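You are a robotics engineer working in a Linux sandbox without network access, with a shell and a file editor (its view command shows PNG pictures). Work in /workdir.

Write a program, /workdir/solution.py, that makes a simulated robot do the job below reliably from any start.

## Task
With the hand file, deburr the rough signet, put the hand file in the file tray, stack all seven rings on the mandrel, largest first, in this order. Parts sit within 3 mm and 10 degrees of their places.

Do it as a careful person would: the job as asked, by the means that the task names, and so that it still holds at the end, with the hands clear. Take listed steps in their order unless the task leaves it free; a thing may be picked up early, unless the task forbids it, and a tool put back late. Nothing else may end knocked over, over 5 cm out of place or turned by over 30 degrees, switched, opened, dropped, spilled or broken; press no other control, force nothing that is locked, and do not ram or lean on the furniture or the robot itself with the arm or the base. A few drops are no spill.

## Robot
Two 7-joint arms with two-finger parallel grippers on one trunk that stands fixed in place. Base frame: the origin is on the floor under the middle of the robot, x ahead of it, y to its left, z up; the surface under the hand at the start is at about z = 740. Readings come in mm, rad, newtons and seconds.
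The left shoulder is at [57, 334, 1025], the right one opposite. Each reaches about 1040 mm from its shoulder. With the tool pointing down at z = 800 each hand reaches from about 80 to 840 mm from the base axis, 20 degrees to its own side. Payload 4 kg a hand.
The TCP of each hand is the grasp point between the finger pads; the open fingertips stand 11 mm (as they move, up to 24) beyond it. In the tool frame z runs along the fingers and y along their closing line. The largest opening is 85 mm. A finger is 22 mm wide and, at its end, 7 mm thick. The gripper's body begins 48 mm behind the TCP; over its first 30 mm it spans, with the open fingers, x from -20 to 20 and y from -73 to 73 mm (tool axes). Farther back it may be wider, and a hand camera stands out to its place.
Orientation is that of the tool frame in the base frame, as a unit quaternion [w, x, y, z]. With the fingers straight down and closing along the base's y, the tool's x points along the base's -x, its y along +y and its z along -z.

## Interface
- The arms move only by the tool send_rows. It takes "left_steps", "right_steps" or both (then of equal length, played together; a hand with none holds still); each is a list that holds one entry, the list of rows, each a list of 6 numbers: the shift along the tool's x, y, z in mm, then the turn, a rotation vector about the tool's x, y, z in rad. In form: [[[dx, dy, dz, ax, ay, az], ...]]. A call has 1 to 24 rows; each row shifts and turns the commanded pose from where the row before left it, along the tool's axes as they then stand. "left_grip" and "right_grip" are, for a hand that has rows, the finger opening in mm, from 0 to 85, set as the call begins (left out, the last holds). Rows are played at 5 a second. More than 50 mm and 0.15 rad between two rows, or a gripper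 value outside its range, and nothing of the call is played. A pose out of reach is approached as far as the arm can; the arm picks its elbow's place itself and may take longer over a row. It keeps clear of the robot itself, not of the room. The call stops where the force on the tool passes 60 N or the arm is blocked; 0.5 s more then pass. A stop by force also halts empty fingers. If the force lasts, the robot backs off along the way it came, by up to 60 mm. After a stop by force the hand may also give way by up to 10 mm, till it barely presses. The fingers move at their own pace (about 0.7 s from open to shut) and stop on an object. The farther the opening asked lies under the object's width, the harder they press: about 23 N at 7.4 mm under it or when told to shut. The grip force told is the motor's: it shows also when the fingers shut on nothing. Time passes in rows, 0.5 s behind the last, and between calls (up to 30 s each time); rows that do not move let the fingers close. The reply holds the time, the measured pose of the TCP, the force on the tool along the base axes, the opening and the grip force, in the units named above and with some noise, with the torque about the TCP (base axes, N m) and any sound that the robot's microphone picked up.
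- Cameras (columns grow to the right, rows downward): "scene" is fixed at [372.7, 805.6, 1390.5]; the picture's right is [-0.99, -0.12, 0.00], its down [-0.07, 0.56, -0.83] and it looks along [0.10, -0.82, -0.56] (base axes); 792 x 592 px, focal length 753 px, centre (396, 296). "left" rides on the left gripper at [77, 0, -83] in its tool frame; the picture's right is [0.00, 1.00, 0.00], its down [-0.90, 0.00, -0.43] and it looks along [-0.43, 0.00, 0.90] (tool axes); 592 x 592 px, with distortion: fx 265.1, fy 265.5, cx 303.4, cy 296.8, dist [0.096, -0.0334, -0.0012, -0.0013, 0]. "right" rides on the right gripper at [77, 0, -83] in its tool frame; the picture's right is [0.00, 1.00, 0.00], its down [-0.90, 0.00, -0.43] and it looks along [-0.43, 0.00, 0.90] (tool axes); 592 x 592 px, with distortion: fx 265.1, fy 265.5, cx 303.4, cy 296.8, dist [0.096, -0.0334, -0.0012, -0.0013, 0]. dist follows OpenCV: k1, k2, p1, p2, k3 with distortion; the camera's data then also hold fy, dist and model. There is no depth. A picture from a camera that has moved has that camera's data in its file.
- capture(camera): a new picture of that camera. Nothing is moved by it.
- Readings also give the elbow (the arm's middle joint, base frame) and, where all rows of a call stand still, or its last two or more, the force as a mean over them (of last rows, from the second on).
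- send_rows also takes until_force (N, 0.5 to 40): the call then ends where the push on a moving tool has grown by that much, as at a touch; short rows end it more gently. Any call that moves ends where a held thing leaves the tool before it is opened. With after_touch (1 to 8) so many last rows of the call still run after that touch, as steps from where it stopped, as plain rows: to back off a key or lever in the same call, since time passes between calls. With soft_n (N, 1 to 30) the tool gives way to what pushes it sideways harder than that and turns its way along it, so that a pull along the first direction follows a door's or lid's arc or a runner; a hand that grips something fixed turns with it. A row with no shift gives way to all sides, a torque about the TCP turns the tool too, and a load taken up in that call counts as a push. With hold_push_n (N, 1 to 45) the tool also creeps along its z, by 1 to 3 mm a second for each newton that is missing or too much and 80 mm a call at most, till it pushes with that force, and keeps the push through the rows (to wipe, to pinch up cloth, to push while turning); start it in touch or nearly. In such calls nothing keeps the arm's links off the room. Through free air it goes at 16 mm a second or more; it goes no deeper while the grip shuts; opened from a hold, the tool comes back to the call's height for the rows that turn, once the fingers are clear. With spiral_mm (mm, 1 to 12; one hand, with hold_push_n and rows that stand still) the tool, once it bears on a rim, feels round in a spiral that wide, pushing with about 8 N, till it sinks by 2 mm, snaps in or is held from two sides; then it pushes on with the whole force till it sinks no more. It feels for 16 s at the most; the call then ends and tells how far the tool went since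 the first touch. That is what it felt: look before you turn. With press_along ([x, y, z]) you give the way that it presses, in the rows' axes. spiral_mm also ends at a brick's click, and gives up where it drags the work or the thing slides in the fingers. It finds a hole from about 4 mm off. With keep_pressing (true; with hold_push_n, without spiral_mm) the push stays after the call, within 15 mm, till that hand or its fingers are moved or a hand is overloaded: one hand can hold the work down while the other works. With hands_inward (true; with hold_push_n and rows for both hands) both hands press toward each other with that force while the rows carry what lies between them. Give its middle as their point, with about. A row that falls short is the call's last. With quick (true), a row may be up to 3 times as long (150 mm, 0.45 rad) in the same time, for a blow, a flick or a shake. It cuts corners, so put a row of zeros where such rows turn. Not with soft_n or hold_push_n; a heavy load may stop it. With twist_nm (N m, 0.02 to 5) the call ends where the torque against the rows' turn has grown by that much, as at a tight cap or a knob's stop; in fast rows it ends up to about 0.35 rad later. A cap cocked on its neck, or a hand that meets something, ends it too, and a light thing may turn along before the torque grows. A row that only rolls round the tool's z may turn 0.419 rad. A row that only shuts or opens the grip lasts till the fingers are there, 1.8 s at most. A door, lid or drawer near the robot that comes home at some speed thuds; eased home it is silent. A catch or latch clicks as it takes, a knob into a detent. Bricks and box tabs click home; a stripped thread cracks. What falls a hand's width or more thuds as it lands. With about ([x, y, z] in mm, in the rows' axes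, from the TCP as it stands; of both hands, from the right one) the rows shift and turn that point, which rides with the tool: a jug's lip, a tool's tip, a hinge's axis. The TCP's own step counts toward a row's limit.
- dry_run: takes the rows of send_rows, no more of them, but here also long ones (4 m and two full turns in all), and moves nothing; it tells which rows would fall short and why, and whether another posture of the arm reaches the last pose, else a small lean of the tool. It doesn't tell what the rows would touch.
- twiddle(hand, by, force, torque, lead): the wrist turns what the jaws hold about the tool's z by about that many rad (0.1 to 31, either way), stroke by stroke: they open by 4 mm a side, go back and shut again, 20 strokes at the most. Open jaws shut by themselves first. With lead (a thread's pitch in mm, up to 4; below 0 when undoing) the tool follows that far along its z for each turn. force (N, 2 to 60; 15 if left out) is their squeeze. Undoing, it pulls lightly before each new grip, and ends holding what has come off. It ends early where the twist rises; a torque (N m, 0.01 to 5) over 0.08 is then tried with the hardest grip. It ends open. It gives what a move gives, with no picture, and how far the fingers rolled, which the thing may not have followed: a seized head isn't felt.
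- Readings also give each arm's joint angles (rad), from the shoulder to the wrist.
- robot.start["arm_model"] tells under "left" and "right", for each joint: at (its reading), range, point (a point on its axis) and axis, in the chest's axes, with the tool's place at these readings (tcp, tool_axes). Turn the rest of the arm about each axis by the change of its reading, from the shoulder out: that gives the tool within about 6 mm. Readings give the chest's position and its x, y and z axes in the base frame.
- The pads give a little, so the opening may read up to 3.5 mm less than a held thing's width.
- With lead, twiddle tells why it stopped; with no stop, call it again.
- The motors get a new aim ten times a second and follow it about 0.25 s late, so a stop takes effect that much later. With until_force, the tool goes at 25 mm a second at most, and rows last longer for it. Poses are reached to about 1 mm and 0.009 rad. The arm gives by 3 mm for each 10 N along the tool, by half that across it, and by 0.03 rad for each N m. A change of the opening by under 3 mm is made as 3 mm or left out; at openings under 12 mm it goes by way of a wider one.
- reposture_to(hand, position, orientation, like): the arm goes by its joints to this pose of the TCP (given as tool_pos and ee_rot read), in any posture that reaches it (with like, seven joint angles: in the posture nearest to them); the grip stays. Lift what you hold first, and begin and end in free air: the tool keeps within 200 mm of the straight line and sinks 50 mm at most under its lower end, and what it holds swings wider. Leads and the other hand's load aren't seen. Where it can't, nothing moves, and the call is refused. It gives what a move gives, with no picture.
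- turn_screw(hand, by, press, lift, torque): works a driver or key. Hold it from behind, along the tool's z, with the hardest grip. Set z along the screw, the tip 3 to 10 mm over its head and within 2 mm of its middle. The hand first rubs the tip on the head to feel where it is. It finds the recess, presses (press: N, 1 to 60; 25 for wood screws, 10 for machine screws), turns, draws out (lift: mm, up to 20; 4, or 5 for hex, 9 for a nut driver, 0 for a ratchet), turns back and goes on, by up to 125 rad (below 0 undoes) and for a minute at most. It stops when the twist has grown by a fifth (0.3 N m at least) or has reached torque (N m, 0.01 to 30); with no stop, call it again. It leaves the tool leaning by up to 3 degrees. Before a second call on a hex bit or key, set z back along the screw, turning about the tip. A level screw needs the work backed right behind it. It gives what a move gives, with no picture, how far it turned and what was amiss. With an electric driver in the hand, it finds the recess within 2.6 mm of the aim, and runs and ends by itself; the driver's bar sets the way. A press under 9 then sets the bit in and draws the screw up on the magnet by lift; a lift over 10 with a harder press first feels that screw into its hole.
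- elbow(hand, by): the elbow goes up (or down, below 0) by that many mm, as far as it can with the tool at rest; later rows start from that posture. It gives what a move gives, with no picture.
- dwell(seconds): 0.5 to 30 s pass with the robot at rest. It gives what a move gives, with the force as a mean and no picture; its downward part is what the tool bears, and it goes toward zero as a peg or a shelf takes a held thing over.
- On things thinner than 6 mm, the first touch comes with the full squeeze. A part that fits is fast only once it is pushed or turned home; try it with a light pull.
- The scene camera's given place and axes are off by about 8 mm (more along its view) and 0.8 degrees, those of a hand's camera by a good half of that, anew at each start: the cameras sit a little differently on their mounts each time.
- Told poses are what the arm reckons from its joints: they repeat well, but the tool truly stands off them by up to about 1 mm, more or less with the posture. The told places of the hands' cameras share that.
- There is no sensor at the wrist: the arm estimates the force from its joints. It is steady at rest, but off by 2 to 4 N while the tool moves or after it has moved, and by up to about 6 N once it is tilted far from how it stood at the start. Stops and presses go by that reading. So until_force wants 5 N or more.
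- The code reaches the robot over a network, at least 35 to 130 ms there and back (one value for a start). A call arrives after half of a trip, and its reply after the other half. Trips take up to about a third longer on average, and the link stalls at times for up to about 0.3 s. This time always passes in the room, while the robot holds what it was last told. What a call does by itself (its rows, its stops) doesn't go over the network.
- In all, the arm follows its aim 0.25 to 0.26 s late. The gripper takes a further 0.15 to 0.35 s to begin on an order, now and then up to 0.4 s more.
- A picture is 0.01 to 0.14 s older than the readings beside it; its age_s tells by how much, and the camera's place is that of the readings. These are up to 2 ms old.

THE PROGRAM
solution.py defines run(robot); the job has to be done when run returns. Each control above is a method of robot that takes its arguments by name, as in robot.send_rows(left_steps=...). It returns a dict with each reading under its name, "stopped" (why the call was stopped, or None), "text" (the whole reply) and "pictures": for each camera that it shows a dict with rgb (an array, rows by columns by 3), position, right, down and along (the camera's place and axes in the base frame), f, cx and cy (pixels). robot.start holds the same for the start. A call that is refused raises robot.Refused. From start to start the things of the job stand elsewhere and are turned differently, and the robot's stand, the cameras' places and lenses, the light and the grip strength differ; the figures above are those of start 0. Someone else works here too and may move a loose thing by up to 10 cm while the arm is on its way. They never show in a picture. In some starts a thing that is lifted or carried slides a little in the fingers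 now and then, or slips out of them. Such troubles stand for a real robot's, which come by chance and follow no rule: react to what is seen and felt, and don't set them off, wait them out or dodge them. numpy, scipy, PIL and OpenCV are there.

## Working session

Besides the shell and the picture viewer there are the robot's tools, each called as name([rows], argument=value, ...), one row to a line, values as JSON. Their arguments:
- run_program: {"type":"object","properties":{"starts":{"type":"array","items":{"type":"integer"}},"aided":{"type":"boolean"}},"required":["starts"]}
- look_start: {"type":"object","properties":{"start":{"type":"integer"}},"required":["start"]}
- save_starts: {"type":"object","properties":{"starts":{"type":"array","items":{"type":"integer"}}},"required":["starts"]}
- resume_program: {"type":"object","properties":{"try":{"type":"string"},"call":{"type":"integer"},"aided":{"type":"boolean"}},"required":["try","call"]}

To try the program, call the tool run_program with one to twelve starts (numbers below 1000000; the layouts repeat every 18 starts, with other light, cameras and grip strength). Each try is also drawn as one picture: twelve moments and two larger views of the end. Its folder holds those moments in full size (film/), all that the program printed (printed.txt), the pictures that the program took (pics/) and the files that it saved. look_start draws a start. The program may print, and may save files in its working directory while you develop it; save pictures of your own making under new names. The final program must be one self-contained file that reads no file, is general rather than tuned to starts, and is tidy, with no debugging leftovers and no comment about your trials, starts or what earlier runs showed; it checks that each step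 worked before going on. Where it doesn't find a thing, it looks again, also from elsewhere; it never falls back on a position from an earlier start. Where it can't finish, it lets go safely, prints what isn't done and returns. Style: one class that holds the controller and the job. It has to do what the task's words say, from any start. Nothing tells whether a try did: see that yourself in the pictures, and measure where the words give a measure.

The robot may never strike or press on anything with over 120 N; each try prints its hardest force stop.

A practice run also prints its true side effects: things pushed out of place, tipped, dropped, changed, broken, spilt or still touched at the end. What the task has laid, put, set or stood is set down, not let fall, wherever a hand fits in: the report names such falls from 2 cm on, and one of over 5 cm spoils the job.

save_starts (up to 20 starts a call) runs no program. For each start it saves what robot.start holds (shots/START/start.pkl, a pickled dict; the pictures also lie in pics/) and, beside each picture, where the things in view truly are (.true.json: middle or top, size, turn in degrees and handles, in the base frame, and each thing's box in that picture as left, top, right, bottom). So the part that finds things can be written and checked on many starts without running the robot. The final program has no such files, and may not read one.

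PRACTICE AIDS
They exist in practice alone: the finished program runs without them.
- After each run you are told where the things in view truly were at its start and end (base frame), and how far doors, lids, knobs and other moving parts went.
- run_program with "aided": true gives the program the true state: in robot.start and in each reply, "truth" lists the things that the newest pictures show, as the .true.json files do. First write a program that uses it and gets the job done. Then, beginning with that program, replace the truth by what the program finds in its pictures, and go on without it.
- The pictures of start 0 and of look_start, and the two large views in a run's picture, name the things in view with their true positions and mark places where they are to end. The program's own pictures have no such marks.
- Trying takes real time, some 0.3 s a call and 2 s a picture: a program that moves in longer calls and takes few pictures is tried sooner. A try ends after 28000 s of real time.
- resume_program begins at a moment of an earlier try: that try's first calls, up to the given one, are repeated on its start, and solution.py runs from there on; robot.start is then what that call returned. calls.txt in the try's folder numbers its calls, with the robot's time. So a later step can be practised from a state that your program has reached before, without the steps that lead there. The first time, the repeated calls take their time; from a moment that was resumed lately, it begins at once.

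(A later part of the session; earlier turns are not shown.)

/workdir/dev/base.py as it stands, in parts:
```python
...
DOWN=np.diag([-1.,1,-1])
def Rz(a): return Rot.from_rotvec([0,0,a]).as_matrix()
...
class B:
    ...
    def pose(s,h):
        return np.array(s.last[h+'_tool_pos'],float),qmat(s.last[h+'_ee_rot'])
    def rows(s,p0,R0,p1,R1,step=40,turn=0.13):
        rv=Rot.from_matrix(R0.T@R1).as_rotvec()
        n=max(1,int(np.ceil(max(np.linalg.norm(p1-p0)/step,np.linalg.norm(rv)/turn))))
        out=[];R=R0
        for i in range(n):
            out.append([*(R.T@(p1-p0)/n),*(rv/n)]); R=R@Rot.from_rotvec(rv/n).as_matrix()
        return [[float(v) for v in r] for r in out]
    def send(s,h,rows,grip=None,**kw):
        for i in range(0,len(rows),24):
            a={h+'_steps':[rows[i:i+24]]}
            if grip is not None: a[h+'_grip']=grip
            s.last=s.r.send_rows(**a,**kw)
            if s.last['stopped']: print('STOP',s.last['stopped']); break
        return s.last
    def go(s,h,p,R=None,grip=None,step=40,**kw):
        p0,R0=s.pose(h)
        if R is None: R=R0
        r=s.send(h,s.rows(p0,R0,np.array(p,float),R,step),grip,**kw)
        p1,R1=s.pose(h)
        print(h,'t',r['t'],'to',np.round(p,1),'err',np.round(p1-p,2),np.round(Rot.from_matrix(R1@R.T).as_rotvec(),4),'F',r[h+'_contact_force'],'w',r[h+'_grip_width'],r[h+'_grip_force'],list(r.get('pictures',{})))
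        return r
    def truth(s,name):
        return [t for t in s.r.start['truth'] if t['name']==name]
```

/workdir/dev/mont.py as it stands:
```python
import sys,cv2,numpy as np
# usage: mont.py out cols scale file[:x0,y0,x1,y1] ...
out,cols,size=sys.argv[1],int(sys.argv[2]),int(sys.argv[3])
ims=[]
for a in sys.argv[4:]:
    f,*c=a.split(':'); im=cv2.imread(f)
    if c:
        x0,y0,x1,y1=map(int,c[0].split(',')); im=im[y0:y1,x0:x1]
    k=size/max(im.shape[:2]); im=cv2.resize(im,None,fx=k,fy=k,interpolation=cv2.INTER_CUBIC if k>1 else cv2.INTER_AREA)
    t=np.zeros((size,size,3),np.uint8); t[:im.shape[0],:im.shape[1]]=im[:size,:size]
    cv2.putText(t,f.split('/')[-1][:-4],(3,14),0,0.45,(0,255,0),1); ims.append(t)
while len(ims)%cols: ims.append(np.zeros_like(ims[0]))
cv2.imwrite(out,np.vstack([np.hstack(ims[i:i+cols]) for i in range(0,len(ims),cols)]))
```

```bash
cd /workdir; P=runs/007_start1/pics; cat runs/007_start1/calls.txt | tr '\n' ';'; python3 dev/mont.py /tmp/a.png 3 500 $(ls $P/*.png | sed -n 4,10p)
```

```text
1 4.0 s send_rows;2 8.1 s send_rows;3 9.7 s send_rows;4 10.7 s send_rows;5 12.0 s send_rows;6 13.7 s send_rows;7 16.4 s send_rows;8 19.8 s send_rows;9 23.1 s send_rows;10 24.1 s send_rows;11 24.1 s capture;12 25.5 s send_rows;13 26.6 s send_rows;14 27.6 s send_rows;15 30.3 s send_rows;16 30.5 s capture;17 32.6 s send_rows;18 36.0 s send_rows;19 39.1 s send_rows;20 40.9 s send_rows;21 42.2 s send_rows;22 43.4 s send_rows;23 44.7 s send_rows;24 47.0 s send_rows;25 47.1 s capture;26 51.8 s send_rows;27 55.1 s send_rows;28 58.4 s send_rows;29 59.9 s send_rows;30 59.9 s capture;31 60.0 s capture;
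```

View /tmp/a.png

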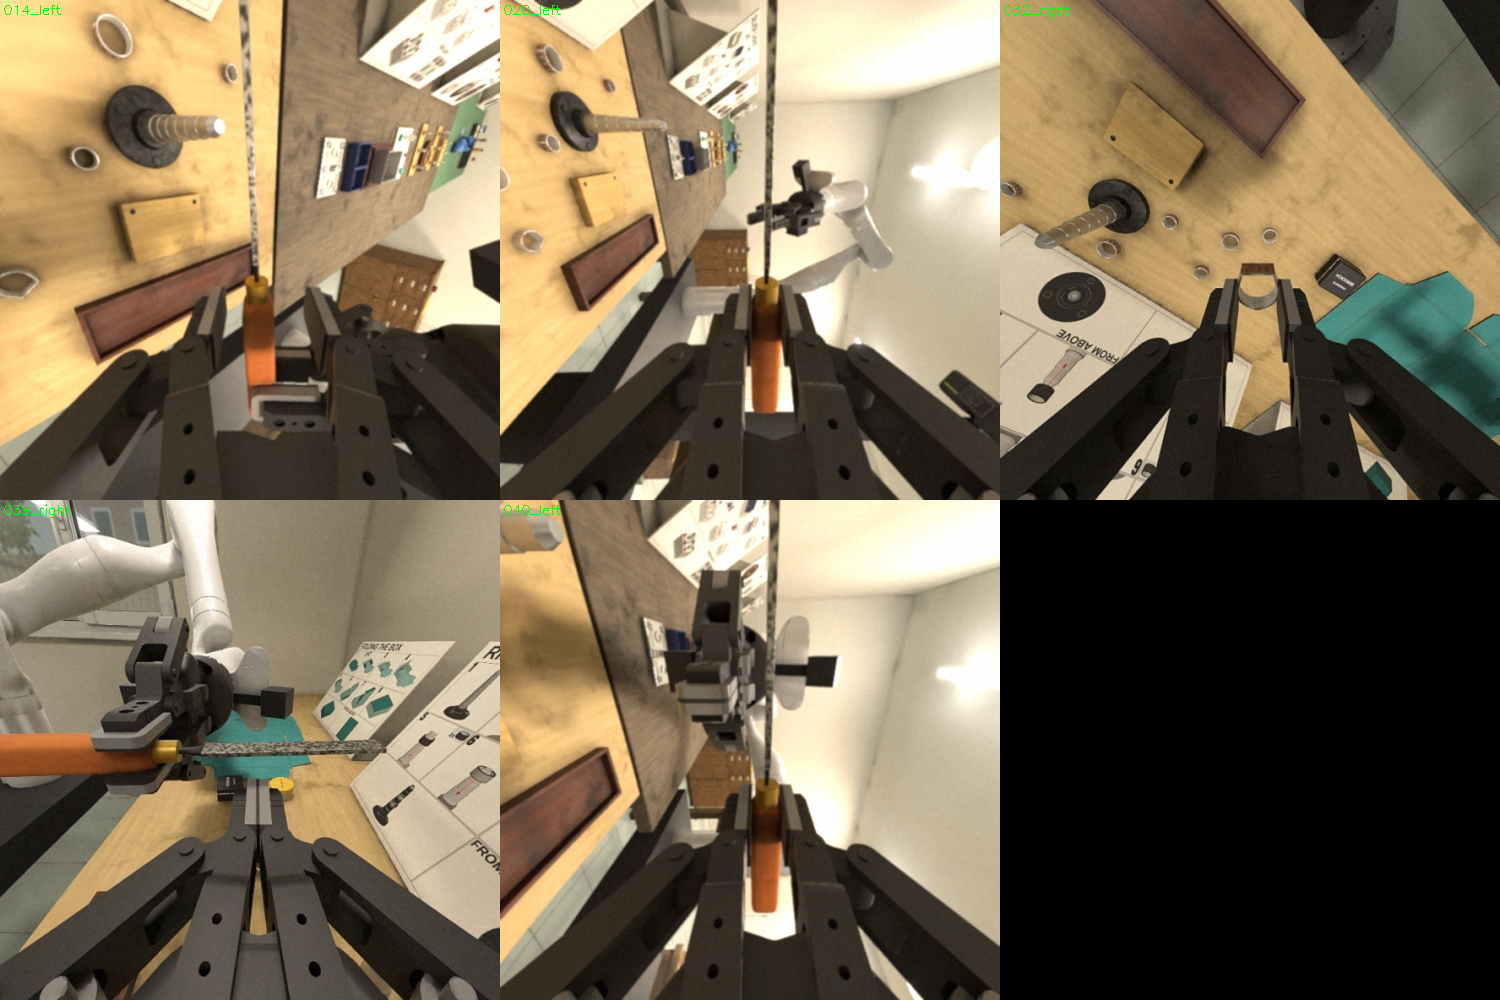

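```bash
cd /workdir; cat > dev/e7.py <<'EOF'
Z=[[0]*6]
def frame(x,z):
    x=np.array(x,float);z=np.array(z,float); return np.c_[x,np.cross(z,x),z]
def run(robot):
    b=B(robot)
    W=np.array([520,0,950.])
    RR=frame([0,0,1],[0,1,0]); RL=Rz(np.radians(-4))@frame([1,0,0],[0,-1,0])
    p0,R0=b.pose('right')
    b.send('right',b.rows(p0,R0,W-RR@[17.5,0,20],RR,turn=0.07))
    print(b.last['right_grip_width'])
    b.go('left',W+[-60,10,40],RL)
    b.go('left',W+[-60,10,10],RL)
    robot.capture(camera='right'); r=robot.capture(camera='left')
    print([t for t in r['truth'] if t['name'] in ('hand file','rough signet')])
EOF
cat dev/base.py dev/e7.py > solution.py
```

```text
(no output)
```

resume_program(try="007_start1", call=26, aided=true)

```text
start 1: the program ran to its end; ended at 61 s after 5 calls; force stops 0; side effects: batch ring is still touched; hand file is still touched; picture: runs/008_start1/film.png
truly, at the start (base frame, mm): hand file middle [537.0, -212.0, 748.0], turned -63.0 degrees; rough signet middle [463.0, 95.0, 745.0], turned -141.0 degrees; file tray top [380.0, -60.0, 744.0], turned -90.0 degrees; filigree ring middle [651.0, -26.0, 745.0], turned -111.0 degrees; filigree ring middle [531.0, 103.0, 745.0], turned -110.0 degrees; filigree ring middle [602.0, 99.0, 745.0], turned 173.0 degrees; plain band middle [487.0, 141.0, 745.0], turned -92.0 degrees; filigree ring middle [560.0, 21.0, 745.0], turned -94.0 degrees; filigree ring middle [648.0, -150.0, 745.0], turned 43.0 degrees; brooch case middle [470.0, 265.0, 754.0], turned -84.0 degrees; file tray middle [380.0, -60.0, 747.0], turned -90.0 degrees; tin middle [570.0, 265.0, 752.0], turned -90.0 degrees; teal box lid flap middle [510.0, 339.0, 741.0], turned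 to 0.0 degrees (shut 90.0, open 0.0); casket lid middle [525.0, -425.0, 756.0], turned -2.0 degrees
truly, at the end (base frame, mm): hand file middle [484.0, 0.0, 960.0], turned -1.0 degrees; rough signet middle [520.0, 0.0, 937.0], turned 79.0 degrees; file tray top [380.0, -60.0, 744.0], turned -90.0 degrees; filigree ring middle [651.0, -26.0, 745.0], turned -111.0 degrees; filigree ring middle [531.0, 103.0, 745.0], turned -110.0 degrees; filigree ring middle [602.0, 99.0, 745.0], turned 173.0 degrees; plain band middle [487.0, 141.0, 745.0], turned -92.0 degrees; filigree ring middle [648.0, -150.0, 745.0], turned 43.0 degrees; file tray middle [380.0, -60.0, 747.0], turned -90.0 degrees; leaflet middle [796.0, 76.0, 873.0], turned -94.0 degrees; brooch case middle [470.0, 265.0, 754.0], turned -84.0 degrees; tin middle [570.0, 265.0, 752.0], turned -90.0 degrees; teal box lid flap middle [510.0, 339.0, 741.0], turned to 0.0 degrees (shut 90.0, open 0.0); casket lid middle [525.0, -425.0, 756.0], turned -2.0 degrees
truly, parts that move: teal box lid flap turns from 90 (shut) to 0 (open) degrees: 0 at the start, 0 to 0 on the way, 0 at the end; teal box lid turns from 90 (shut) to 0 (open) degrees: 0 at the start, 0 to 0 on the way, 0 at the end; teal box right lid wing turns from 90 (shut) to 0 (open) degrees: 0 at the start, 0 to 0 on the way, 0 at the end; teal box left lid wing turns from 90 (shut) to 0 (open) degrees: 0 at the start, 0 to 0 on the way, 0 at the end; teal box back wall turns from 90 (shut) to 0 (open) degrees: -0 at the start, -0 to -0 on the way, -0 at the end
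23.2
left t 60.3 to [460.  10. 990.] err [ 0.9  1.3 -1. ] [-0.0015 -0.0028 -0.0009] F [-1.7, -1.6, -1.6] w 16.5 40.7 []
left t 61.0 to [460.  10. 960.] err [-0.8 -0.7  0.6] [-0.      0.     -0.0009] F [-2.0, -3.6, 0.0] w 16.5 40.6 []
[{'name': 'hand file', 'centre': [484.0, 0.0, 960.0], 'size': [203.0, 17.0, 17.0], 'yaw': -1.0, 'tilt': 0, 'foot_top_z': [952.0, 969.0]}, {'name': 'rough signet', 'centre': [520.0, 0.0, 937.0], 'size': [24.0, 23.0, 11.0], 'yaw': 80.0, 'tilt': 88, 'foot_top_z': [924.0, 949.0]}]
```

```bash
cd /workdir; cat > dev/e8.py <<'EOF'
Z=[[0]*6]
def run(robot):
    b=B(robot)
    b.send('left',Z*3)
    F0=np.array(b.last['right_contact_force'])
    def show(tag):
        r=b.last
        d=np.array(r['right_contact_force'])-F0
        print(tag,'t',r['t'],r['left_tool_pos'],r['left_contact_force'],'R',np.round(d,1),r['left_grip_width'],r['right_grip_width'],r['stopped'],r.get('sound'))
        return -d[2]
    def look():
        b.send('left',[[0,25,0,0,0,0]]+Z*2); show('off')
        robot.capture(camera='right')
        b.send('left',[[0,-18,0,0,0,0],[0,-7,0,0,0,0]]+Z*2)
    look()
    b.send('left',[[0,-7,0,0,0,0]]+Z*3)
    for target in [3,5,8]:
        for i in range(8):
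            f=show('press')
            if f>target-0.4: break
            b.send('left',[[0,-max(0.7,(target-f)*0.5),0,0,0,0]]+Z*3)
        for k in range(2):
            rows=([[7.5,0,0,0,0,0]]*2+[[-7.5,0,0,0,0,0]]*4+[[7.5,0,0,0,0,0]]*2)*3
            b.send('left',rows); show('stroke')
        look()
EOF
cat dev/base.py dev/e8.py > solution.py
```

```text
(no output)
```

resume_program(try="008_start1", call=29, aided=true)

```text
start 1: the program ran to its end; ended at 115 s after 26 calls; force stops 0; side effects: batch ring is still touched; hand file is still touched; picture: runs/009_start1/film.png
truly, at the start (base frame, mm): hand file middle [537.0, -212.0, 748.0], turned -63.0 degrees; rough signet middle [463.0, 95.0, 745.0], turned -141.0 degrees; file tray top [380.0, -60.0, 744.0], turned -90.0 degrees; filigree ring middle [651.0, -26.0, 745.0], turned -111.0 degrees; filigree ring middle [531.0, 103.0, 745.0], turned -110.0 degrees; filigree ring middle [602.0, 99.0, 745.0], turned 173.0 degrees; plain band middle [487.0, 141.0, 745.0], turned -92.0 degrees; filigree ring middle [560.0, 21.0, 745.0], turned -94.0 degrees; filigree ring middle [648.0, -150.0, 745.0], turned 43.0 degrees; brooch case middle [470.0, 265.0, 754.0], turned -84.0 degrees; file tray middle [380.0, -60.0, 747.0], turned -90.0 degrees; tin middle [570.0, 265.0, 752.0], turned -90.0 degrees; teal box lid flap middle [510.0, 339.0, 741.0], turned to 0.0 degrees (shut 90.0, open 0.0); casket lid middle [525.0, -425.0, 756.0], turned -2.0 degrees
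truly, at the end (base frame, mm): hand file middle [488.0, 1.0, 950.0], turned 0.0 degrees; rough signet middle [520.0, 2.0, 937.0], turned 174.0 degrees; file tray top [380.0, -60.0, 744.0], turned -90.0 degrees; filigree ring middle [651.0, -26.0, 745.0], turned -111.0 degrees; filigree ring middle [531.0, 103.0, 745.0], turned -110.0 degrees; filigree ring middle [602.0, 99.0, 745.0], turned 173.0 degrees; plain band middle [487.0, 141.0, 745.0], turned -92.0 degrees; filigree ring middle [560.0, 21.0, 745.0], turned -94.0 degrees; filigree ring middle [648.0, -150.0, 745.0], turned 43.0 degrees; file tray middle [380.0, -60.0, 747.0], turned -90.0 degrees; leaflet middle [796.0, 76.0, 873.0], turned -94.0 degrees; brooch case middle [470.0, 265.0, 754.0], turned -84.0 degrees; tin middle [570.0, 265.0, 752.0], turned -90.0 degrees; teal box lid flap middle [510.0, 339.0, 741.0], turned to 0.0 degrees (shut 90.0, open 0.0); casket lid middle [525.0, -425.0, 756.0], turned -2.0 degrees
truly, parts that move: teal box lid flap turns from 90 (shut) to 0 (open) degrees: 0 at the start, 0 to 0 on the way, 0 at the end; teal box lid turns from 90 (shut) to 0 (open) degrees: 0 at the start, 0 to 0 on the way, 0 at the end; teal box right lid wing turns from 90 (shut) to 0 (open) degrees: 0 at the start, 0 to 0 on the way, 0 at the end; teal box back wall turns from 90 (shut) to 0 (open) degrees: -0 at the start, -0 to -0 on the way, -0 at the end
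off t 64.1 [459.1, 9.3, 985.5] [-2.0, -2.8, -1.9] R [0.  0.1 0. ] 16.5 23.2 None None
press t 66.9 [458.9, 9.7, 952.9] [-2.4, -1.8, 0.2] R [-0.2 -0.1  0.1] 16.5 23.2 None None
press t 68.2 [458.9, 9.4, 951.9] [-2.1, -2.6, 0.9] R [ 0.   0.  -0.2] 16.5 23.2 None None
press t 69.6 [458.9, 9.6, 951.1] [-3.0, -2.1, 3.2] R [-0.2 -0.2 -2.9] 16.5 23.2 None None
stroke t 74.9 [458.9, 9.2, 950.3] [-3.1, -2.5, -0.3] R [ 0.9  0.4 -0.8] 16.7 23.2 None None
stroke t 80.3 [458.6, 9.3, 950.2] [-2.1, -2.7, -1.5] R [ 0.8 -0.2 -0.6] 16.7 23.2 None None
off t 81.4 [459.0, 9.2, 975.3] [-1.3, -2.3, -2.3] R [ 0.9  0.1 -0.4] 16.7 23.2 None None
press t 82.9 [458.7, 9.1, 950.2] [-2.3, -3.0, -0.8] R [ 1.2  0.2 -1.3] 16.7 23.2 None None
press t 84.2 [458.6, 9.3, 949.3] [-2.3, -3.2, 2.7] R [ 1.6  0.2 -3.9] 16.7 23.2 None None
press t 85.6 [458.5, 9.3, 949.4] [-2.2, -3.4, 2.8] R [ 1.6  0.3 -4.1] 16.7 23.2 None None
press t 86.9 [458.7, 9.2, 948.9] [-2.8, -2.7, 3.5] R [ 1.5 -0.5 -5.1] 16.7 23.2 None None
stroke t 92.3 [458.0, 8.7, 948.0] [-5.4, -1.9, 3.1] R [ 2.  -0.9 -4.2] 16.7 23.2 None None
stroke t 97.6 [457.9, 8.7, 948.2] [-4.7, -2.3, 2.8] R [ 3.2 -1.9 -6.4] 16.7 23.2 None None
off t 98.8 [459.6, 9.4, 971.6] [-1.3, -2.3, -2.5] R [ 1.2 -1.6 -0.8] 16.7 23.2 None None
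press t 100.2 [458.7, 9.2, 948.7] [-1.8, -3.0, 3.8] R [ 1.3 -2.4 -6.5] 16.7 23.2 None None
press t 101.5 [458.8, 9.0, 948.5] [-2.3, -2.7, 4.8] R [ 1.7 -2.4 -8.5] 16.7 23.2 None None
stroke t 106.9 [457.4, 8.7, 948.9] [-3.6, -2.8, 2.9] R [ 1.9 -1.1 -5.2] 16.7 23.2 None None
stroke t 112.3 [457.1, 8.3, 948.6] [-4.9, -2.6, 2.9] R [ 3.4  0.6 -6.8] 16.7 23.2 None None
off t 113.4 [459.1, 9.1, 971.7] [-1.8, -3.5, -3.1] R [ 2.6  1.2 -1.5] 16.7 23.2 None None
```

```bash
cd /workdir; P=runs/009_start1/pics; python3 dev/mont.py /tmp/a.png 4 400 $(for f in $(ls $P/*right.png | tail -4); do echo $f:255,285,355,385; done)
```

```text
(no output)
```

View /tmp/a.png

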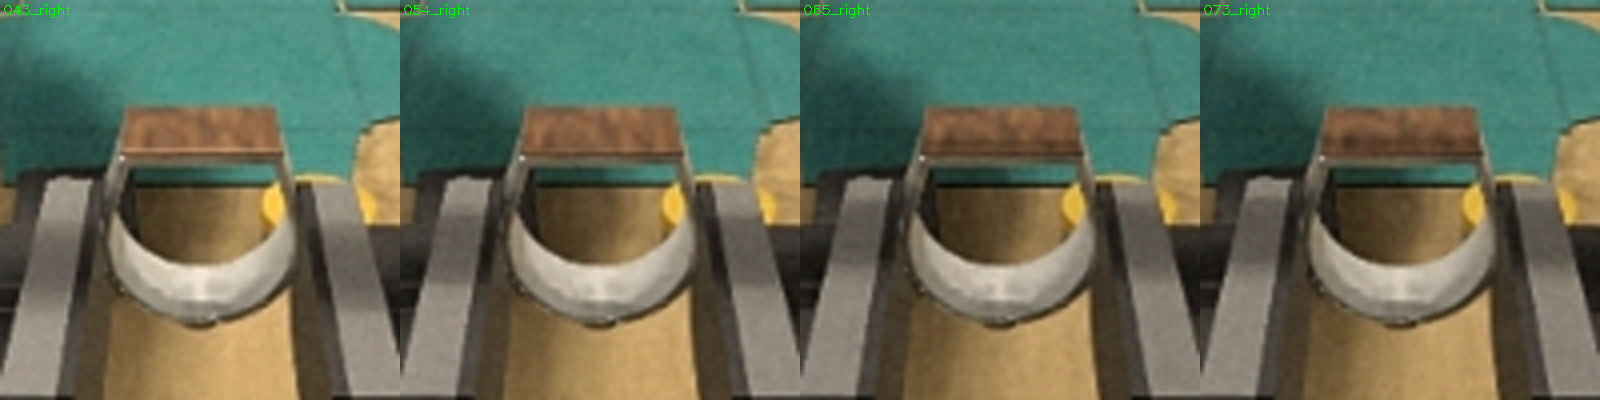

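```bash
cd /workdir; cat > dev/e9.py <<'EOF'
Z=[[0]*6]
def run(robot):
    b=B(robot)
    st={}
    def show(tag):
        r=b.last
        d=np.array(r['right_contact_force'])-st['F0']
        print(tag,'t',r['t'],r['left_tool_pos'],'R',np.round(d,1),r['left_grip_width'],r['right_grip_width'],r['stopped'] or '')
        return -d[2]
    def look():
        b.send('left',[[0,25,0,0,0,0]]+Z*2)
        st['F0']=np.array(b.last['right_contact_force'])
        im=robot.capture(camera='right')['pictures']['right']['rgb']
        print('colour',im[314:321,290:320].reshape(-1,3).mean(0).round(1))
        b.send('left',[[0,-18,0,0,0,0],[0,-7,0,0,0,0]]+Z*2)
    look()
    def press(target):
        for i in range(6):
            d=np.array(b.last['right_contact_force'])-st['F0']; f=-d[2]
            if abs(f-target)<1: break
            b.send('left',[[0,-(target-f)*0.4,0,0,0,0]]+Z*3)
        show('press')
    # many strokes
    press(6)
    for k in range(6):
        b.send('left',([[15,0,0,0,0,0]]+[[-15,0,0,0,0,0]]*2+[[15,0,0,0,0,0]])*6)
    show('stroke');look()
    # long fast strokes over the whole blade
    b.send('left',[[-20,0,0,0,0,0]]+Z*2); press(6)
    for k in range(4):
        b.send('left',([[32,0,0,0,0,0]]+[[-32,0,0,0,0,0]]*2+[[32,0,0,0,0,0]])*6)
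    show('stroke');look()
    # hard
    b.send('left',[[25,0,0,0,0,0]]+Z*2); press(13)
    for k in range(3):
        b.send('left',([[5,0,0,0,0,0]]*2+[[-5,0,0,0,0,0]]*4+[[5,0,0,0,0,0]]*2)*3)
    show('stroke');look()
EOF
cat dev/base.py dev/e9.py > solution.py; tail -3 runs/009_start1/calls.txt
```

```text
53 113.4 s send_rows
54 113.5 s capture
55 114.8 s send_rows
```

resume_program(try="009_start1", call=55, aided=true)

```text
start 1: the program ran to its end; ended at 220 s after 45 calls; force stops 0; side effects: hand file is still touched; picture: runs/010_start1/film.png
truly, at the start (base frame, mm): hand file middle [537.0, -212.0, 748.0], turned -63.0 degrees; rough signet middle [463.0, 95.0, 745.0], turned -141.0 degrees; file tray top [380.0, -60.0, 744.0], turned -90.0 degrees; filigree ring middle [651.0, -26.0, 745.0], turned -111.0 degrees; filigree ring middle [531.0, 103.0, 745.0], turned -110.0 degrees; filigree ring middle [602.0, 99.0, 745.0], turned 173.0 degrees; plain band middle [487.0, 141.0, 745.0], turned -92.0 degrees; filigree ring middle [560.0, 21.0, 745.0], turned -94.0 degrees; filigree ring middle [648.0, -150.0, 745.0], turned 43.0 degrees; brooch case middle [470.0, 265.0, 754.0], turned -84.0 degrees; file tray middle [380.0, -60.0, 747.0], turned -90.0 degrees; tin middle [570.0, 265.0, 752.0], turned -90.0 degrees; teal box lid flap middle [510.0, 339.0, 741.0], turned to 0.0 degrees (shut 90.0, open 0.0); casket lid middle [525.0, -425.0, 756.0], turned -2.0 degrees
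truly, at the end (base frame, mm): hand file middle [489.0, 2.0, 887.0], turned 0.0 degrees; rough signet middle [520.0, 59.0, 745.0], turned -153.0 degrees; file tray top [380.0, -60.0, 744.0], turned -90.0 degrees; filigree ring middle [651.0, -26.0, 745.0], turned -111.0 degrees; filigree ring middle [531.0, 103.0, 745.0], turned -110.0 degrees; filigree ring middle [602.0, 99.0, 745.0], turned 173.0 degrees; plain band middle [487.0, 141.0, 745.0], turned -92.0 degrees; filigree ring middle [565.0, 22.0, 745.0], turned -92.0 degrees; filigree ring middle [648.0, -150.0, 745.0], turned 43.0 degrees; file tray middle [380.0, -60.0, 747.0], turned -90.0 degrees; brooch case middle [470.0, 265.0, 754.0], turned -84.0 degrees; tin middle [570.0, 265.0, 752.0], turned -90.0 degrees; leaflet middle [796.0, 76.0, 873.0], turned -94.0 degrees; teal box lid flap middle [510.0, 339.0, 741.0], turned to 0.0 degrees (shut 90.0, open 0.0); casket lid middle [525.0, -425.0, 756.0], turned -2.0 degrees
truly, parts that move: teal box lid flap turns from 90 (shut) to 0 (open) degrees: 0 at the start, 0 to 0 on the way, 0 at the end; teal box lid turns from 90 (shut) to 0 (open) degrees: 0 at the start, 0 to 0 on the way, 0 at the end; teal box right lid wing turns from 90 (shut) to 0 (open) degrees: 0 at the start, 0 to 0 on the way, 0 at the end; teal box back wall turns from 90 (shut) to 0 (open) degrees: -0 at the start, -0 to -0 on the way, -0 at the end
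colour [120.6 101.7  74.5]
press t 123.8 [459.1, 9.3, 932.3] R [-0.2  0.1 -0.1] 16.5 0.0 
stroke t 156.1 [459.8, 9.2, 931.9] R [-0.4 -0.8 -1.7] 16.5 0.0 
colour [109.1  92.   67.1]
press t 168.0 [439.5, 10.5, 918.3] R [-0.1 -0.1 -0.2] 16.5 0.0 
stroke t 189.4 [438.8, 9.4, 917.7] R [-0.2  1.8  1.2] 16.5 0.0 
colour [111.6  93.6  67.1]
press t 201.3 [464.2, 9.0, 887.6] R [ 0.   0.3 -0.3] 16.5 0.0 
stroke t 217.3 [464.4, 8.7, 887.2] R [ 0.3  0.5 -0.2] 16.5 0.0 
colour [117.6  98.7  72.6]
```

```bash
cd /workdir; head -5 runs/010_start1/printed.txt; sed -n 53,60p runs/010_start1/calls.txt; ls runs/010_start1/film runs/010_start1/pics | tr '\n' ' '; P=runs/010_start1/pics; python3 dev/mont.py /tmp/a.png 3 500 $(ls $P/*right.png | head -1) runs/009_start1/pics/073_right.png runs/009_start1/film/$(ls runs/009_start1/film | tail -1)
```

```text
colour [120.6 101.7  74.5]
press t 123.8 [459.1, 9.3, 932.3] R [-0.2  0.1 -0.1] 16.5 0.0 
stroke t 156.1 [459.8, 9.2, 931.9] R [-0.4 -0.8 -1.7] 16.5 0.0 
colour [109.1  92.   67.1]
press t 168.0 [439.5, 10.5, 918.3] R [-0.1 -0.1 -0.2] 16.5 0.0 
53 111.7 s send_rows
54 111.8 s capture
55 113.1 s send_rows
56 114.3 s send_rows
57 114.3 s capture
58 115.7 s send_rows
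59 117.1 s send_rows
60 118.4 s send_rows
runs/010_start1/film: 00_47s.png 01_60s.png 02_73s.png 03_84s.png 04_96s.png 05_112s.png 06_118s.png 07_140s.png 08_160s.png 09_184s.png 10_207s.png 11_220s.png  runs/010_start1/pics: 077_right.json 077_right.png 096_right.json 096_right.png 113_right.json 113_right.png 129_right.json 129_right.png 
```

View /tmp/a.png

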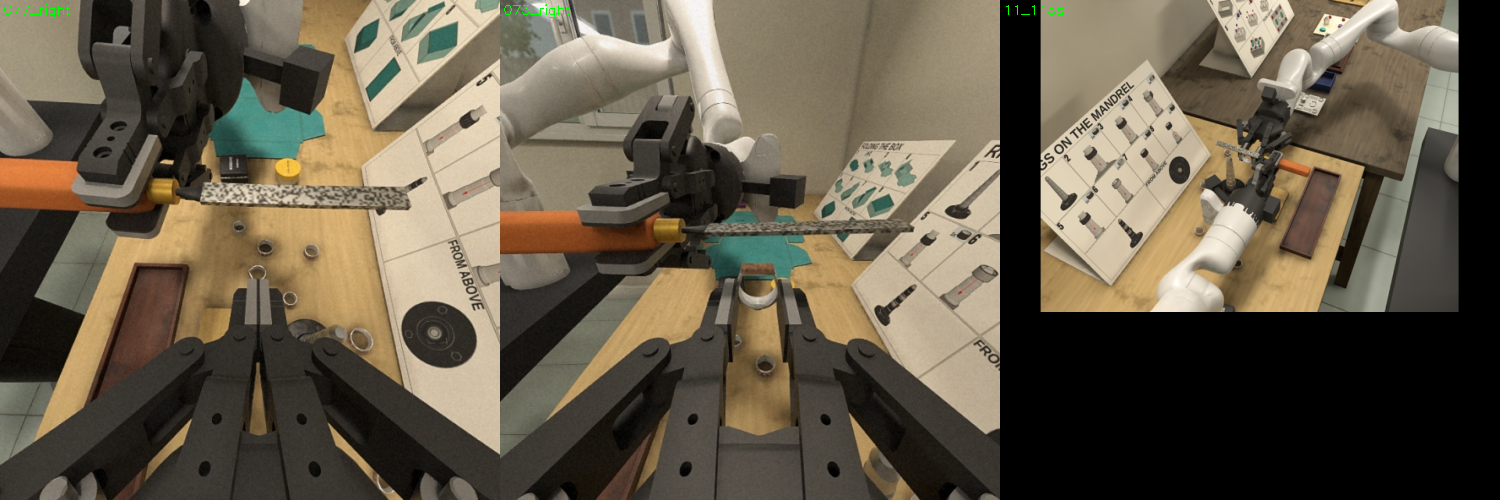

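```bash
cd /workdir; cat >> dev/base.py <<'EOF'
Z=[[0]*6]
def frame(x,z):
    x=np.array(x,float);z=np.array(z,float); return np.c_[x,np.cross(z,x),z]
def split(R,h):
    z=R[:,2]; ax=np.cross([0,0,-1.],z); s=np.linalg.norm(ax)
    sw=ax/s*np.arctan2(s,-z[2]) if s>1e-9 else np.zeros(3)
    M=Rot.from_rotvec(-sw).as_matrix()@R@DOWN
    yaw=np.arctan2(M[1,0],M[0,0]); mid=np.radians(130 if h=='left' else -130)
    return np.r_[sw[:2],(yaw-mid+np.pi)%(2*np.pi)-np.pi+mid]
def join(v): return Rot.from_rotvec([v[0],v[1],0]).as_matrix()@Rz(v[2])@DOWN
def _rows(s,h,p0,R0,p1,R1,step=40,turn=0.13):
    a,b=split(R0,h),split(R1,h)
    n=max(1,int(np.ceil(max(np.linalg.norm(p1-p0)/step,np.linalg.norm(b-a)/turn))))
    out=[];R=R0
    for i in range(1,n+1):
        Rn=join(a+(b-a)*i/n)
        out.append([float(v) for v in (*(R.T@(p1-p0)/n),*Rot.from_matrix(R.T@Rn).as_rotvec())]); R=Rn
    return out
def _go(s,h,p,R=None,grip=None,step=40,turn=0.13,**kw):
    p0,R0=s.pose(h)
    if R is None: R=R0
    r=s.send(h,_rows(s,h,p0,R0,np.array(p,float),R,step,turn),grip,**kw)
    p1,R1=s.pose(h)
    if np.linalg.norm(p1-p)>3 or Rot.from_matrix(R1@R.T).magnitude()>0.03:
        print(h,'t',r['t'],'to',np.round(p,1),'err',np.round(p1-p,2),np.round(Rot.from_matrix(R1@R.T).as_rotvec(),4),'F',r[h+'_contact_force'],'w',r[h+'_grip_width'],r[h+'_joint angles'])
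    return r
B.go=_go
EOF
cat > dev/e10.py <<'EOF'
def run(robot):
    b=B(robot)
    t=b.truth('hand file')[0]; f=np.array(t['centre']); ya=np.radians(t['yaw'])
    d=np.array([np.cos(ya),np.sin(ya),0]); R=Rz(ya+np.pi)@DOWN
    p=f-75*d; p[2]=766.4
    b.go('right',p+[0,0,200],R,grip=38); b.go('right',p+[0,0,20],R); b.go('right',p,R,step=10)
    b.send('right',Z,grip=0); b.go('right',p+[0,0,200],R)
    s=np.sqrt(.5); W=np.array([500,0,950.])
    RR=frame([1,0,0],[0,s,-s]); RL=frame([1,0,0],[0,-s,-s])
    b.go('right',W+[-75,0,0]-RR@[0,0,18],RR)
    b.go('left',[480,200,1000],RL,grip=45)
    b.go('left',W+[-27,0,0]-RL@[0,0,70],RL)
    b.go('left',W+[-27,0,0]-RL@[0,0,10],RL)
    b.send('left',Z,grip=0); b.send('right',Z,grip=45)
    b.go('right',W+[-75,0,0]-RR@[0,0,90],RR)
    RL=frame([1,0,0],[0,-1,0])
    b.go('left',[480,350,1000],RL)
    t=b.truth('rough signet')[0]; sg=np.array(t['centre']); ya=np.radians(t['yaw'])
    n=np.array([np.cos(ya),np.sin(ya),0])
    R=Rz(ya+np.pi)@DOWN
    p=sg-5.5*n; p[2]=764.8
    b.go('right',p+[0,0,170],R,grip=38); b.go('right',p+[0,0,20],R); b.go('right',p,R,step=10)
    b.send('right',Z,grip=0); b.go('right',p+[0,0,200],R)
    RR=frame([0,0,1],[0,1,0])
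    b.go('right',W-RR@[17.5,0,20],RR)
    b.go('left',W+[-60,10,40],RL)
    r=robot.capture(camera='right')
    tf=[t for t in r['truth'] if t['name']=='hand file'][0]; print(tf)
    RL=Rz(np.radians(-tf['yaw']))@RL
    b.go('left',W+[-60,10,10],RL)
    r=robot.capture(camera='right'); robot.capture(camera='left')
    print([t for t in r['truth'] if t['name'] in ('hand file','rough signet')])
    st={}
    def show(tag):
        r=b.last
        d=np.array(r['right_contact_force'])-st['F0']
        print(tag,'t',r['t'],r['left_tool_pos'],'R',np.round(d,1),r['left_grip_width'],r['right_grip_width'],r['stopped'] or '')
        return -d[2]
    def look():
        b.send('left',[[0,25,0,0,0,0]]+Z*2)
        st['F0']=np.array(b.last['right_contact_force'])
        robot.capture(camera='right')
        b.send('left',[[0,-18,0,0,0,0],[0,-7,0,0,0,0]]+Z*2)
    look()
    b.send('left',[[0,-6,0,0,0,0]]+Z*3)
    def press(target):
        for i in range(8):
            d=np.array(b.last['right_contact_force'])-st['F0']; f=-d[2]
            if abs(f-target)<1: break
            b.send('left',[[0,-min(2,(target-f)*0.4),0,0,0,0]]+Z*3)
        show('press')
    press(6)
    for k in range(6):
        b.send('left',([[15,0,0,0,0,0]]+[[-15,0,0,0,0,0]]*2+[[15,0,0,0,0,0]])*6)
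    show('stroke');look()
    b.send('left',[[-20,0,0,0,0,0]]+Z*2); press(5)
    for k in range(4):
        b.send('left',([[32,0,0,0,0,0]]+[[-32,0,0,0,0,0]]*2+[[32,0,0,0,0,0]])*6)
    show('stroke');look()
    b.send('left',[[25,0,0,0,0,0]]+Z*2); press(12)
    for k in range(3):
        b.send('left',([[5,0,0,0,0,0]]*2+[[-5,0,0,0,0,0]]*4+[[5,0,0,0,0,0]]*2)*3)
    show('stroke');look()
EOF
cat dev/base.py dev/e10.py > solution.py
```

```text
(no output)
```

run_program(starts=[4], aided=true)

```text
start 4: the program ran to its end; ended at 155 s after 75 calls; force stops 0; side effects: hand file is still touched; picture: runs/011_start4/film.png
truly, at the start (base frame, mm): hand file middle [484.0, -176.0, 748.0], turned -7.0 degrees; rough signet middle [458.0, 32.0, 745.0], turned 52.0 degrees; file tray top [376.0, 34.0, 744.0], turned 94.0 degrees; filigree ring middle [611.0, 195.0, 745.0], turned -19.0 degrees; filigree ring middle [566.0, 35.0, 745.0], turned -155.0 degrees; filigree ring middle [653.0, 18.0, 745.0], turned 36.0 degrees; plain band middle [616.0, -127.0, 745.0], turned 4.0 degrees; filigree ring middle [684.0, 94.0, 745.0], turned -90.0 degrees; filigree ring middle [623.0, 83.0, 745.0], turned -53.0 degrees; brooch case middle [470.0, 265.0, 754.0], turned -84.0 degrees; tin middle [570.0, 265.0, 752.0], turned -90.0 degrees; teal box lid flap middle [510.0, 339.0, 741.0], turned to 0.0 degrees (shut 90.0, open 0.0); teal box lid middle [510.0, 440.0, 741.0], turned to 0.0 degrees (shut 90.0, open 0.0); file tray middle [376.0, 34.0, 747.0], turned 94.0 degrees; teal box right lid wing middle [391.0, 437.0, 741.0], turned to 0.0 degrees (shut 90.0, open 0.0); teal box left lid wing middle [630.0, 437.0, 741.0], turned to 0.0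 degrees (shut 90.0, open 0.0)
truly, at the end (base frame, mm): hand file middle [435.0, 0.0, 932.0], turned 3.0 degrees; rough signet middle [457.0, 31.0, 745.0], turned 53.0 degrees; file tray top [376.0, 34.0, 744.0], turned 94.0 degrees; filigree ring middle [611.0, 195.0, 745.0], turned -19.0 degrees; filigree ring middle [566.0, 35.0, 745.0], turned -155.0 degrees; filigree ring middle [653.0, 18.0, 745.0], turned 36.0 degrees; plain band middle [616.0, -127.0, 745.0], turned 4.0 degrees; filigree ring middle [684.0, 94.0, 745.0], turned -90.0 degrees; file tray middle [376.0, 34.0, 747.0], turned 94.0 degrees; brooch case middle [470.0, 265.0, 754.0], turned -84.0 degrees; tin middle [570.0, 265.0, 752.0], turned -90.0 degrees; leaflet middle [830.0, 48.0, 873.0], turned -87.0 degrees; teal box lid flap middle [510.0, 339.0, 741.0], turned to 0.0 degrees (shut 90.0, open 0.0); casket lid middle [525.0, -425.0, 756.0], turned -2.0 degrees
truly, parts that move: teal box lid flap turns from 90 (shut) to 0 (open) degrees: 0 at the start, 0 to 0 on the way, 0 at the end; teal box lid turns from 90 (shut) to 0 (open) degrees: 0 at the start, 0 to 0 on the way, 0 at the end; teal box right lid wing turns from 90 (shut) to 0 (open) degrees: 0 at the start, 0 to 0 on the way, 0 at the end; teal box left lid wing turns from 90 (shut) to 0 (open) degrees: 0 at the start, 0 to 0 on the way, 0 at the end
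right t 33.7 to [454.6  27.7 764.8] err [ 3.39 -2.57  9.8 ] [-0.0091 -0.0133 -0.0008] F [0.1, -6.3, 16.9] w 40.7 [0.663, 0.841, -0.12, 1.525, 0.148, 0.78, 0.058]
STOP stopped in row 3 (right hand): the held thing left the tool; the commanded pose is now the measured one
right t 36.3 to [454.6  27.7 964.8] err [  -0.81   -1.17 -113.2 ] [0.0009 0.0027 0.0036] F [-0.4, -1.6, -1.3] w 0.0 [0.658, 0.719, -0.126, 1.473, 0.099, 0.956, 0.101]
{'name': 'hand file', 'centre': [466.0, -1.0, 990.0], 'size': [203.0, 17.0, 17.0], 'yaw': -1.0, 'tilt': 0, 'foot_top_z': [982.0, 999.0]}
[{'name': 'hand file', 'centre': [468.0, -1.0, 960.0], 'size': [203.0, 17.0, 17.0], 'yaw': 0.0, 'tilt': 1, 'foot_top_z': [950.0, 969.0]}, {'name': 'rough signet', 'centre': [457.0, 31.0, 745.0], 'size': [24.0, 23.0, 11.0], 'yaw': 53.0, 'tilt': 0, 'foot_top_z': [740.0, 751.0]}]
press t 58.1 [440.2, 9.6, 940.9] R [ 0.2 -0.8 -0.2] 16.6 0.0 
stroke t 90.2 [438.9, 8.8, 940.1] R [ 3.5  0.9 -5. ] 17.0 0.0 
press t 100.7 [421.1, 8.5, 936.5] R [-0.1  1.  -5.9] 17.0 0.0 
stroke t 122.1 [413.1, 6.8, 935.1] R [13.2 -0.2 -2.1] 3.3 0.0 
press t 136.7 [443.0, 8.4, 931.4] R [  2.6  -0.4 -11.1] 5.2 0.0 
stroke t 152.7 [443.8, 8.7, 931.7] R [  2.2   0.1 -12.7] 5.5 0.0
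```

```bash
cd /workdir; sed -i "s|^    def look():|    def look():\n        assert b.last['right_grip_width']>15|" dev/e10.py; cat dev/base.py dev/e10.py > solution.py
```

```text
(no output)
```

run_program(starts=[12], aided=true)

```text
start 12: the program ran to its end; ended at 153 s after 71 calls; force stops 0; side effects: batch ring is still touched; hand file is still touched; picture: runs/012_start12/film.png
truly, at the start (base frame, mm): hand file middle [634.0, -178.0, 748.0], turned -16.0 degrees; rough signet middle [531.0, 115.0, 745.0], turned -36.0 degrees; file tray top [384.0, -21.0, 744.0], turned -71.0 degrees; filigree ring middle [533.0, -74.0, 745.0], turned -14.0 degrees; filigree ring middle [625.0, 72.0, 745.0], turned 169.0 degrees; filigree ring middle [615.0, -101.0, 745.0], turned 37.0 degrees; plain band middle [481.0, -201.0, 745.0], turned -11.0 degrees; filigree ring middle [386.0, 140.0, 745.0], turned 150.0 degrees; filigree ring middle [587.0, 161.0, 745.0], turned 59.0 degrees; file tray middle [384.0, -21.0, 747.0], turned -71.0 degrees; casket lid middle [525.0, -425.0, 756.0], turned -2.0 degrees; brooch case middle [470.0, 265.0, 754.0], turned -84.0 degrees
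truly, at the end (base frame, mm): hand file middle [476.0, 1.0, 942.0], turned 3.0 degrees; rough signet middle [500.0, 0.0, 930.0], turned 164.0 degrees; file tray top [384.0, -21.0, 744.0], turned -71.0 degrees; filigree ring middle [625.0, 72.0, 745.0], turned 169.0 degrees; filigree ring middle [615.0, -101.0, 745.0], turned 37.0 degrees; plain band middle [481.0, -201.0, 745.0], turned -11.0 degrees; filigree ring middle [386.0, 140.0, 745.0], turned 150.0 degrees; file tray middle [384.0, -21.0, 747.0], turned -71.0 degrees; brooch case middle [470.0, 265.0, 754.0], turned -84.0 degrees; tin middle [570.0, 265.0, 752.0], turned -90.0 degrees; leaflet middle [862.0, 6.0, 873.0], turned -91.0 degrees; teal box lid flap middle [510.0, 339.0, 741.0], turned to 0.0 degrees (shut 90.0, open 0.0); casket lid middle [525.0, -425.0, 756.0], turned -2.0 degrees
truly, parts that move: teal box lid flap turns from 90 (shut) to 0 (open) degrees: 0 at the start, 0 to 0 on the way, 0 at the end; teal box lid turns from 90 (shut) to 0 (open) degrees: 0 at the start, 0 to 0 on the way, 0 at the end; teal box right lid wing turns from 90 (shut) to 0 (open) degrees: 0 at the start, 0 to 0 on the way, 0 at the end; teal box left lid wing turns from 90 (shut) to 0 (open) degrees: 0 at the start, 0 to 0 on the way, 0 at the end
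{'name': 'hand file', 'centre': [469.0, -2.0, 991.0], 'size': [203.0, 17.0, 17.0], 'yaw': 0.0, 'tilt': 0, 'foot_top_z': [982.0, 999.0]}
[{'name': 'hand file', 'centre': [469.0, -1.0, 960.0], 'size': [203.0, 17.0, 17.0], 'yaw': 0.0, 'tilt': 0, 'foot_top_z': [951.0, 968.0]}, {'name': 'rough signet', 'centre': [500.0, 0.0, 937.0], 'size': [24.0, 23.0, 11.0], 'yaw': -153.0, 'tilt': 91, 'foot_top_z': [925.0, 949.0]}]
press t 62.0 [440.6, 9.4, 947.9] R [ 0.9 -1.1 -5.2] 16.8 23.3 
stroke t 94.0 [439.6, 10.2, 945.4] R [ 2.5 -1.  -4.4] 16.8 23.3 
press t 100.4 [421.1, 9.9, 944.5] R [ 0.2  0.7 -4.7] 16.8 23.3 
stroke t 121.8 [420.1, 10.4, 944.0] R [ 0.2 -0.3 -1.7] 16.8 23.3 
press t 134.8 [445.1, 9.7, 941.5] R [  1.2  -0.1 -11.1] 17.3 23.3 
stroke t 150.9 [443.1, 8.7, 940.3] R [ 5.2 -0.6 -9.9] 17.3 23.5
```

```bash
cd /workdir; P=runs/012_start12/pics; ls $P/*png | tr '\n' ' '; python3 dev/mont.py /tmp/a.png 4 400 $(for f in $(ls $P/*right.png | tail -4); do echo $f:255,285,355,385; done) $(ls $P/*right.png | tail -5 | head -1) $(ls $P/*left.png | tail -1)
```

```text
runs/012_start12/pics/000_left.png runs/012_start12/pics/000_right.png runs/012_start12/pics/000_scene.png runs/012_start12/pics/030_right.png runs/012_start12/pics/032_right.png runs/012_start12/pics/033_left.png runs/012_start12/pics/035_right.png runs/012_start12/pics/062_right.png runs/012_start12/pics/076_right.png runs/012_start12/pics/093_right.png 
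```

View /tmp/a.png

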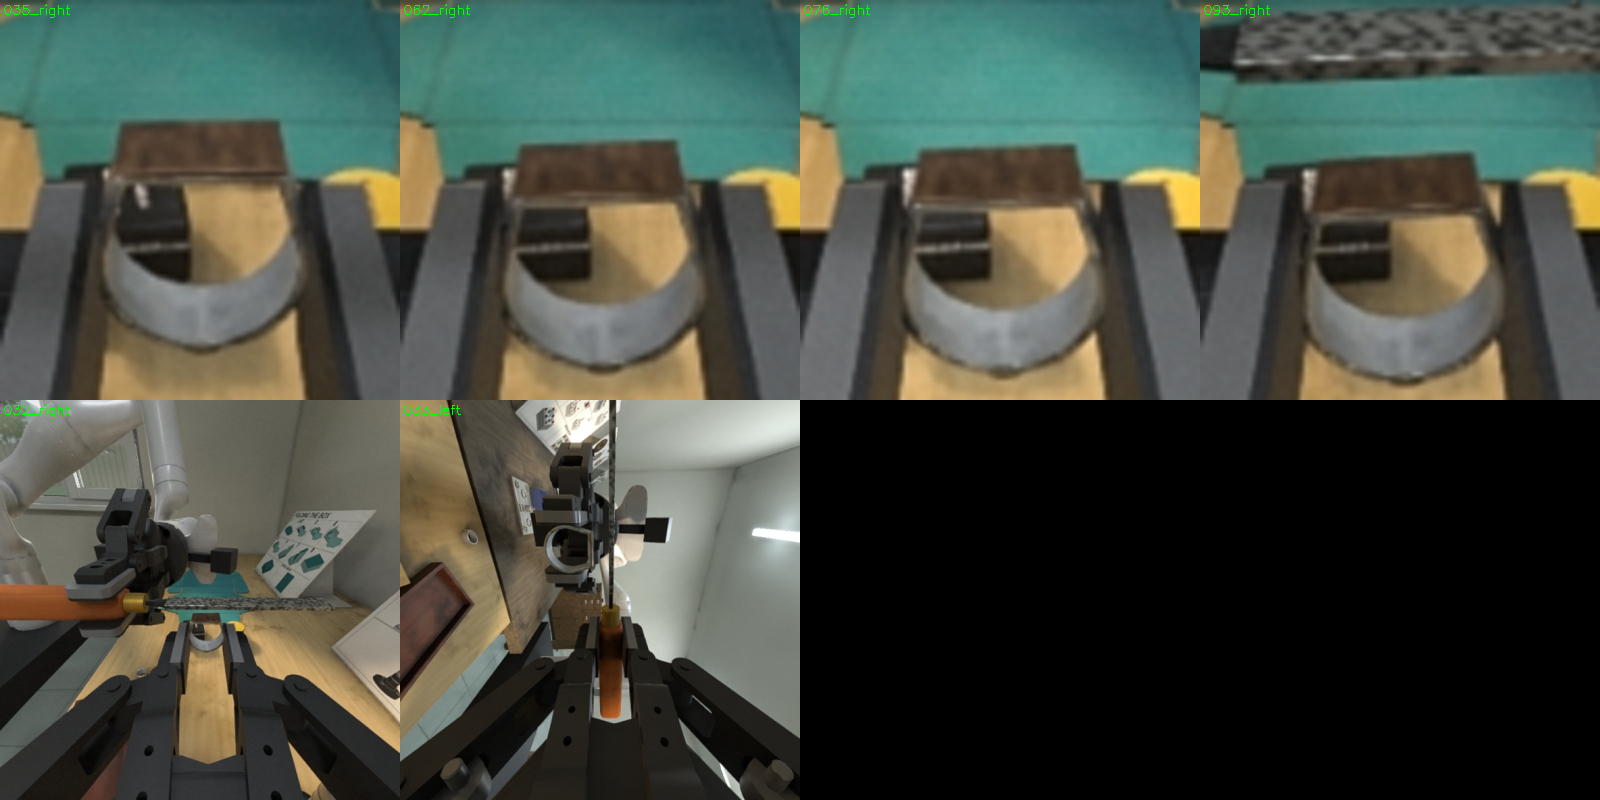

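```bash
cd /workdir; python3 -c "
import cv2,numpy as np
for f,y in [('035',317),('062',323),('076',324),('093',327)]:
    im=cv2.imread(f'runs/012_start12/pics/{f}_right.png')[...,::-1]; print(f,im[y:y+9,290:320].reshape(-1,3).mean(0).round(1), im[y:y+9,290:320].reshape(-1,3).std(0).round(1))
for f in ['043','054','065','073']:
    im=cv2.imread(f'runs/009_start1/pics/{f}_right.png')[...,::-1]; print(f,im[314:321,290:320].reshape(-1,3).mean(0).round(1))
"; python3 dev/mont.py /tmp/a.png 3 560 runs/012_start12/pics/033_left.png:190,170,330,310 runs/003_start1/pics/020_left.png:270,305,350,385 runs/003_start1/pics/017_left.png:275,305,355,385 runs/003_start1/pics/013_left.png:270,305,350,385 runs/004_start1/pics/036_left.png:410,200,520,310 runs/003_start1/pics/028_left.png:80,330,240,450
```

```text
035 [81.4 63.5 49.2] [5.8 4.5 3.3]
062 [74.1 57.1 43.3] [6.5 5.8 5.5]
076 [77.3 59.2 44.1] [6.2 5.4 4.9]
093 [66.4 50.1 36.4] [5.  4.4 3.5]
043 [146.6 105.4  73. ]
054 [135.3  96.8  67.1]
065 [119.3  85.4  58.9]
073 [114.8  82.2  56.9]
```

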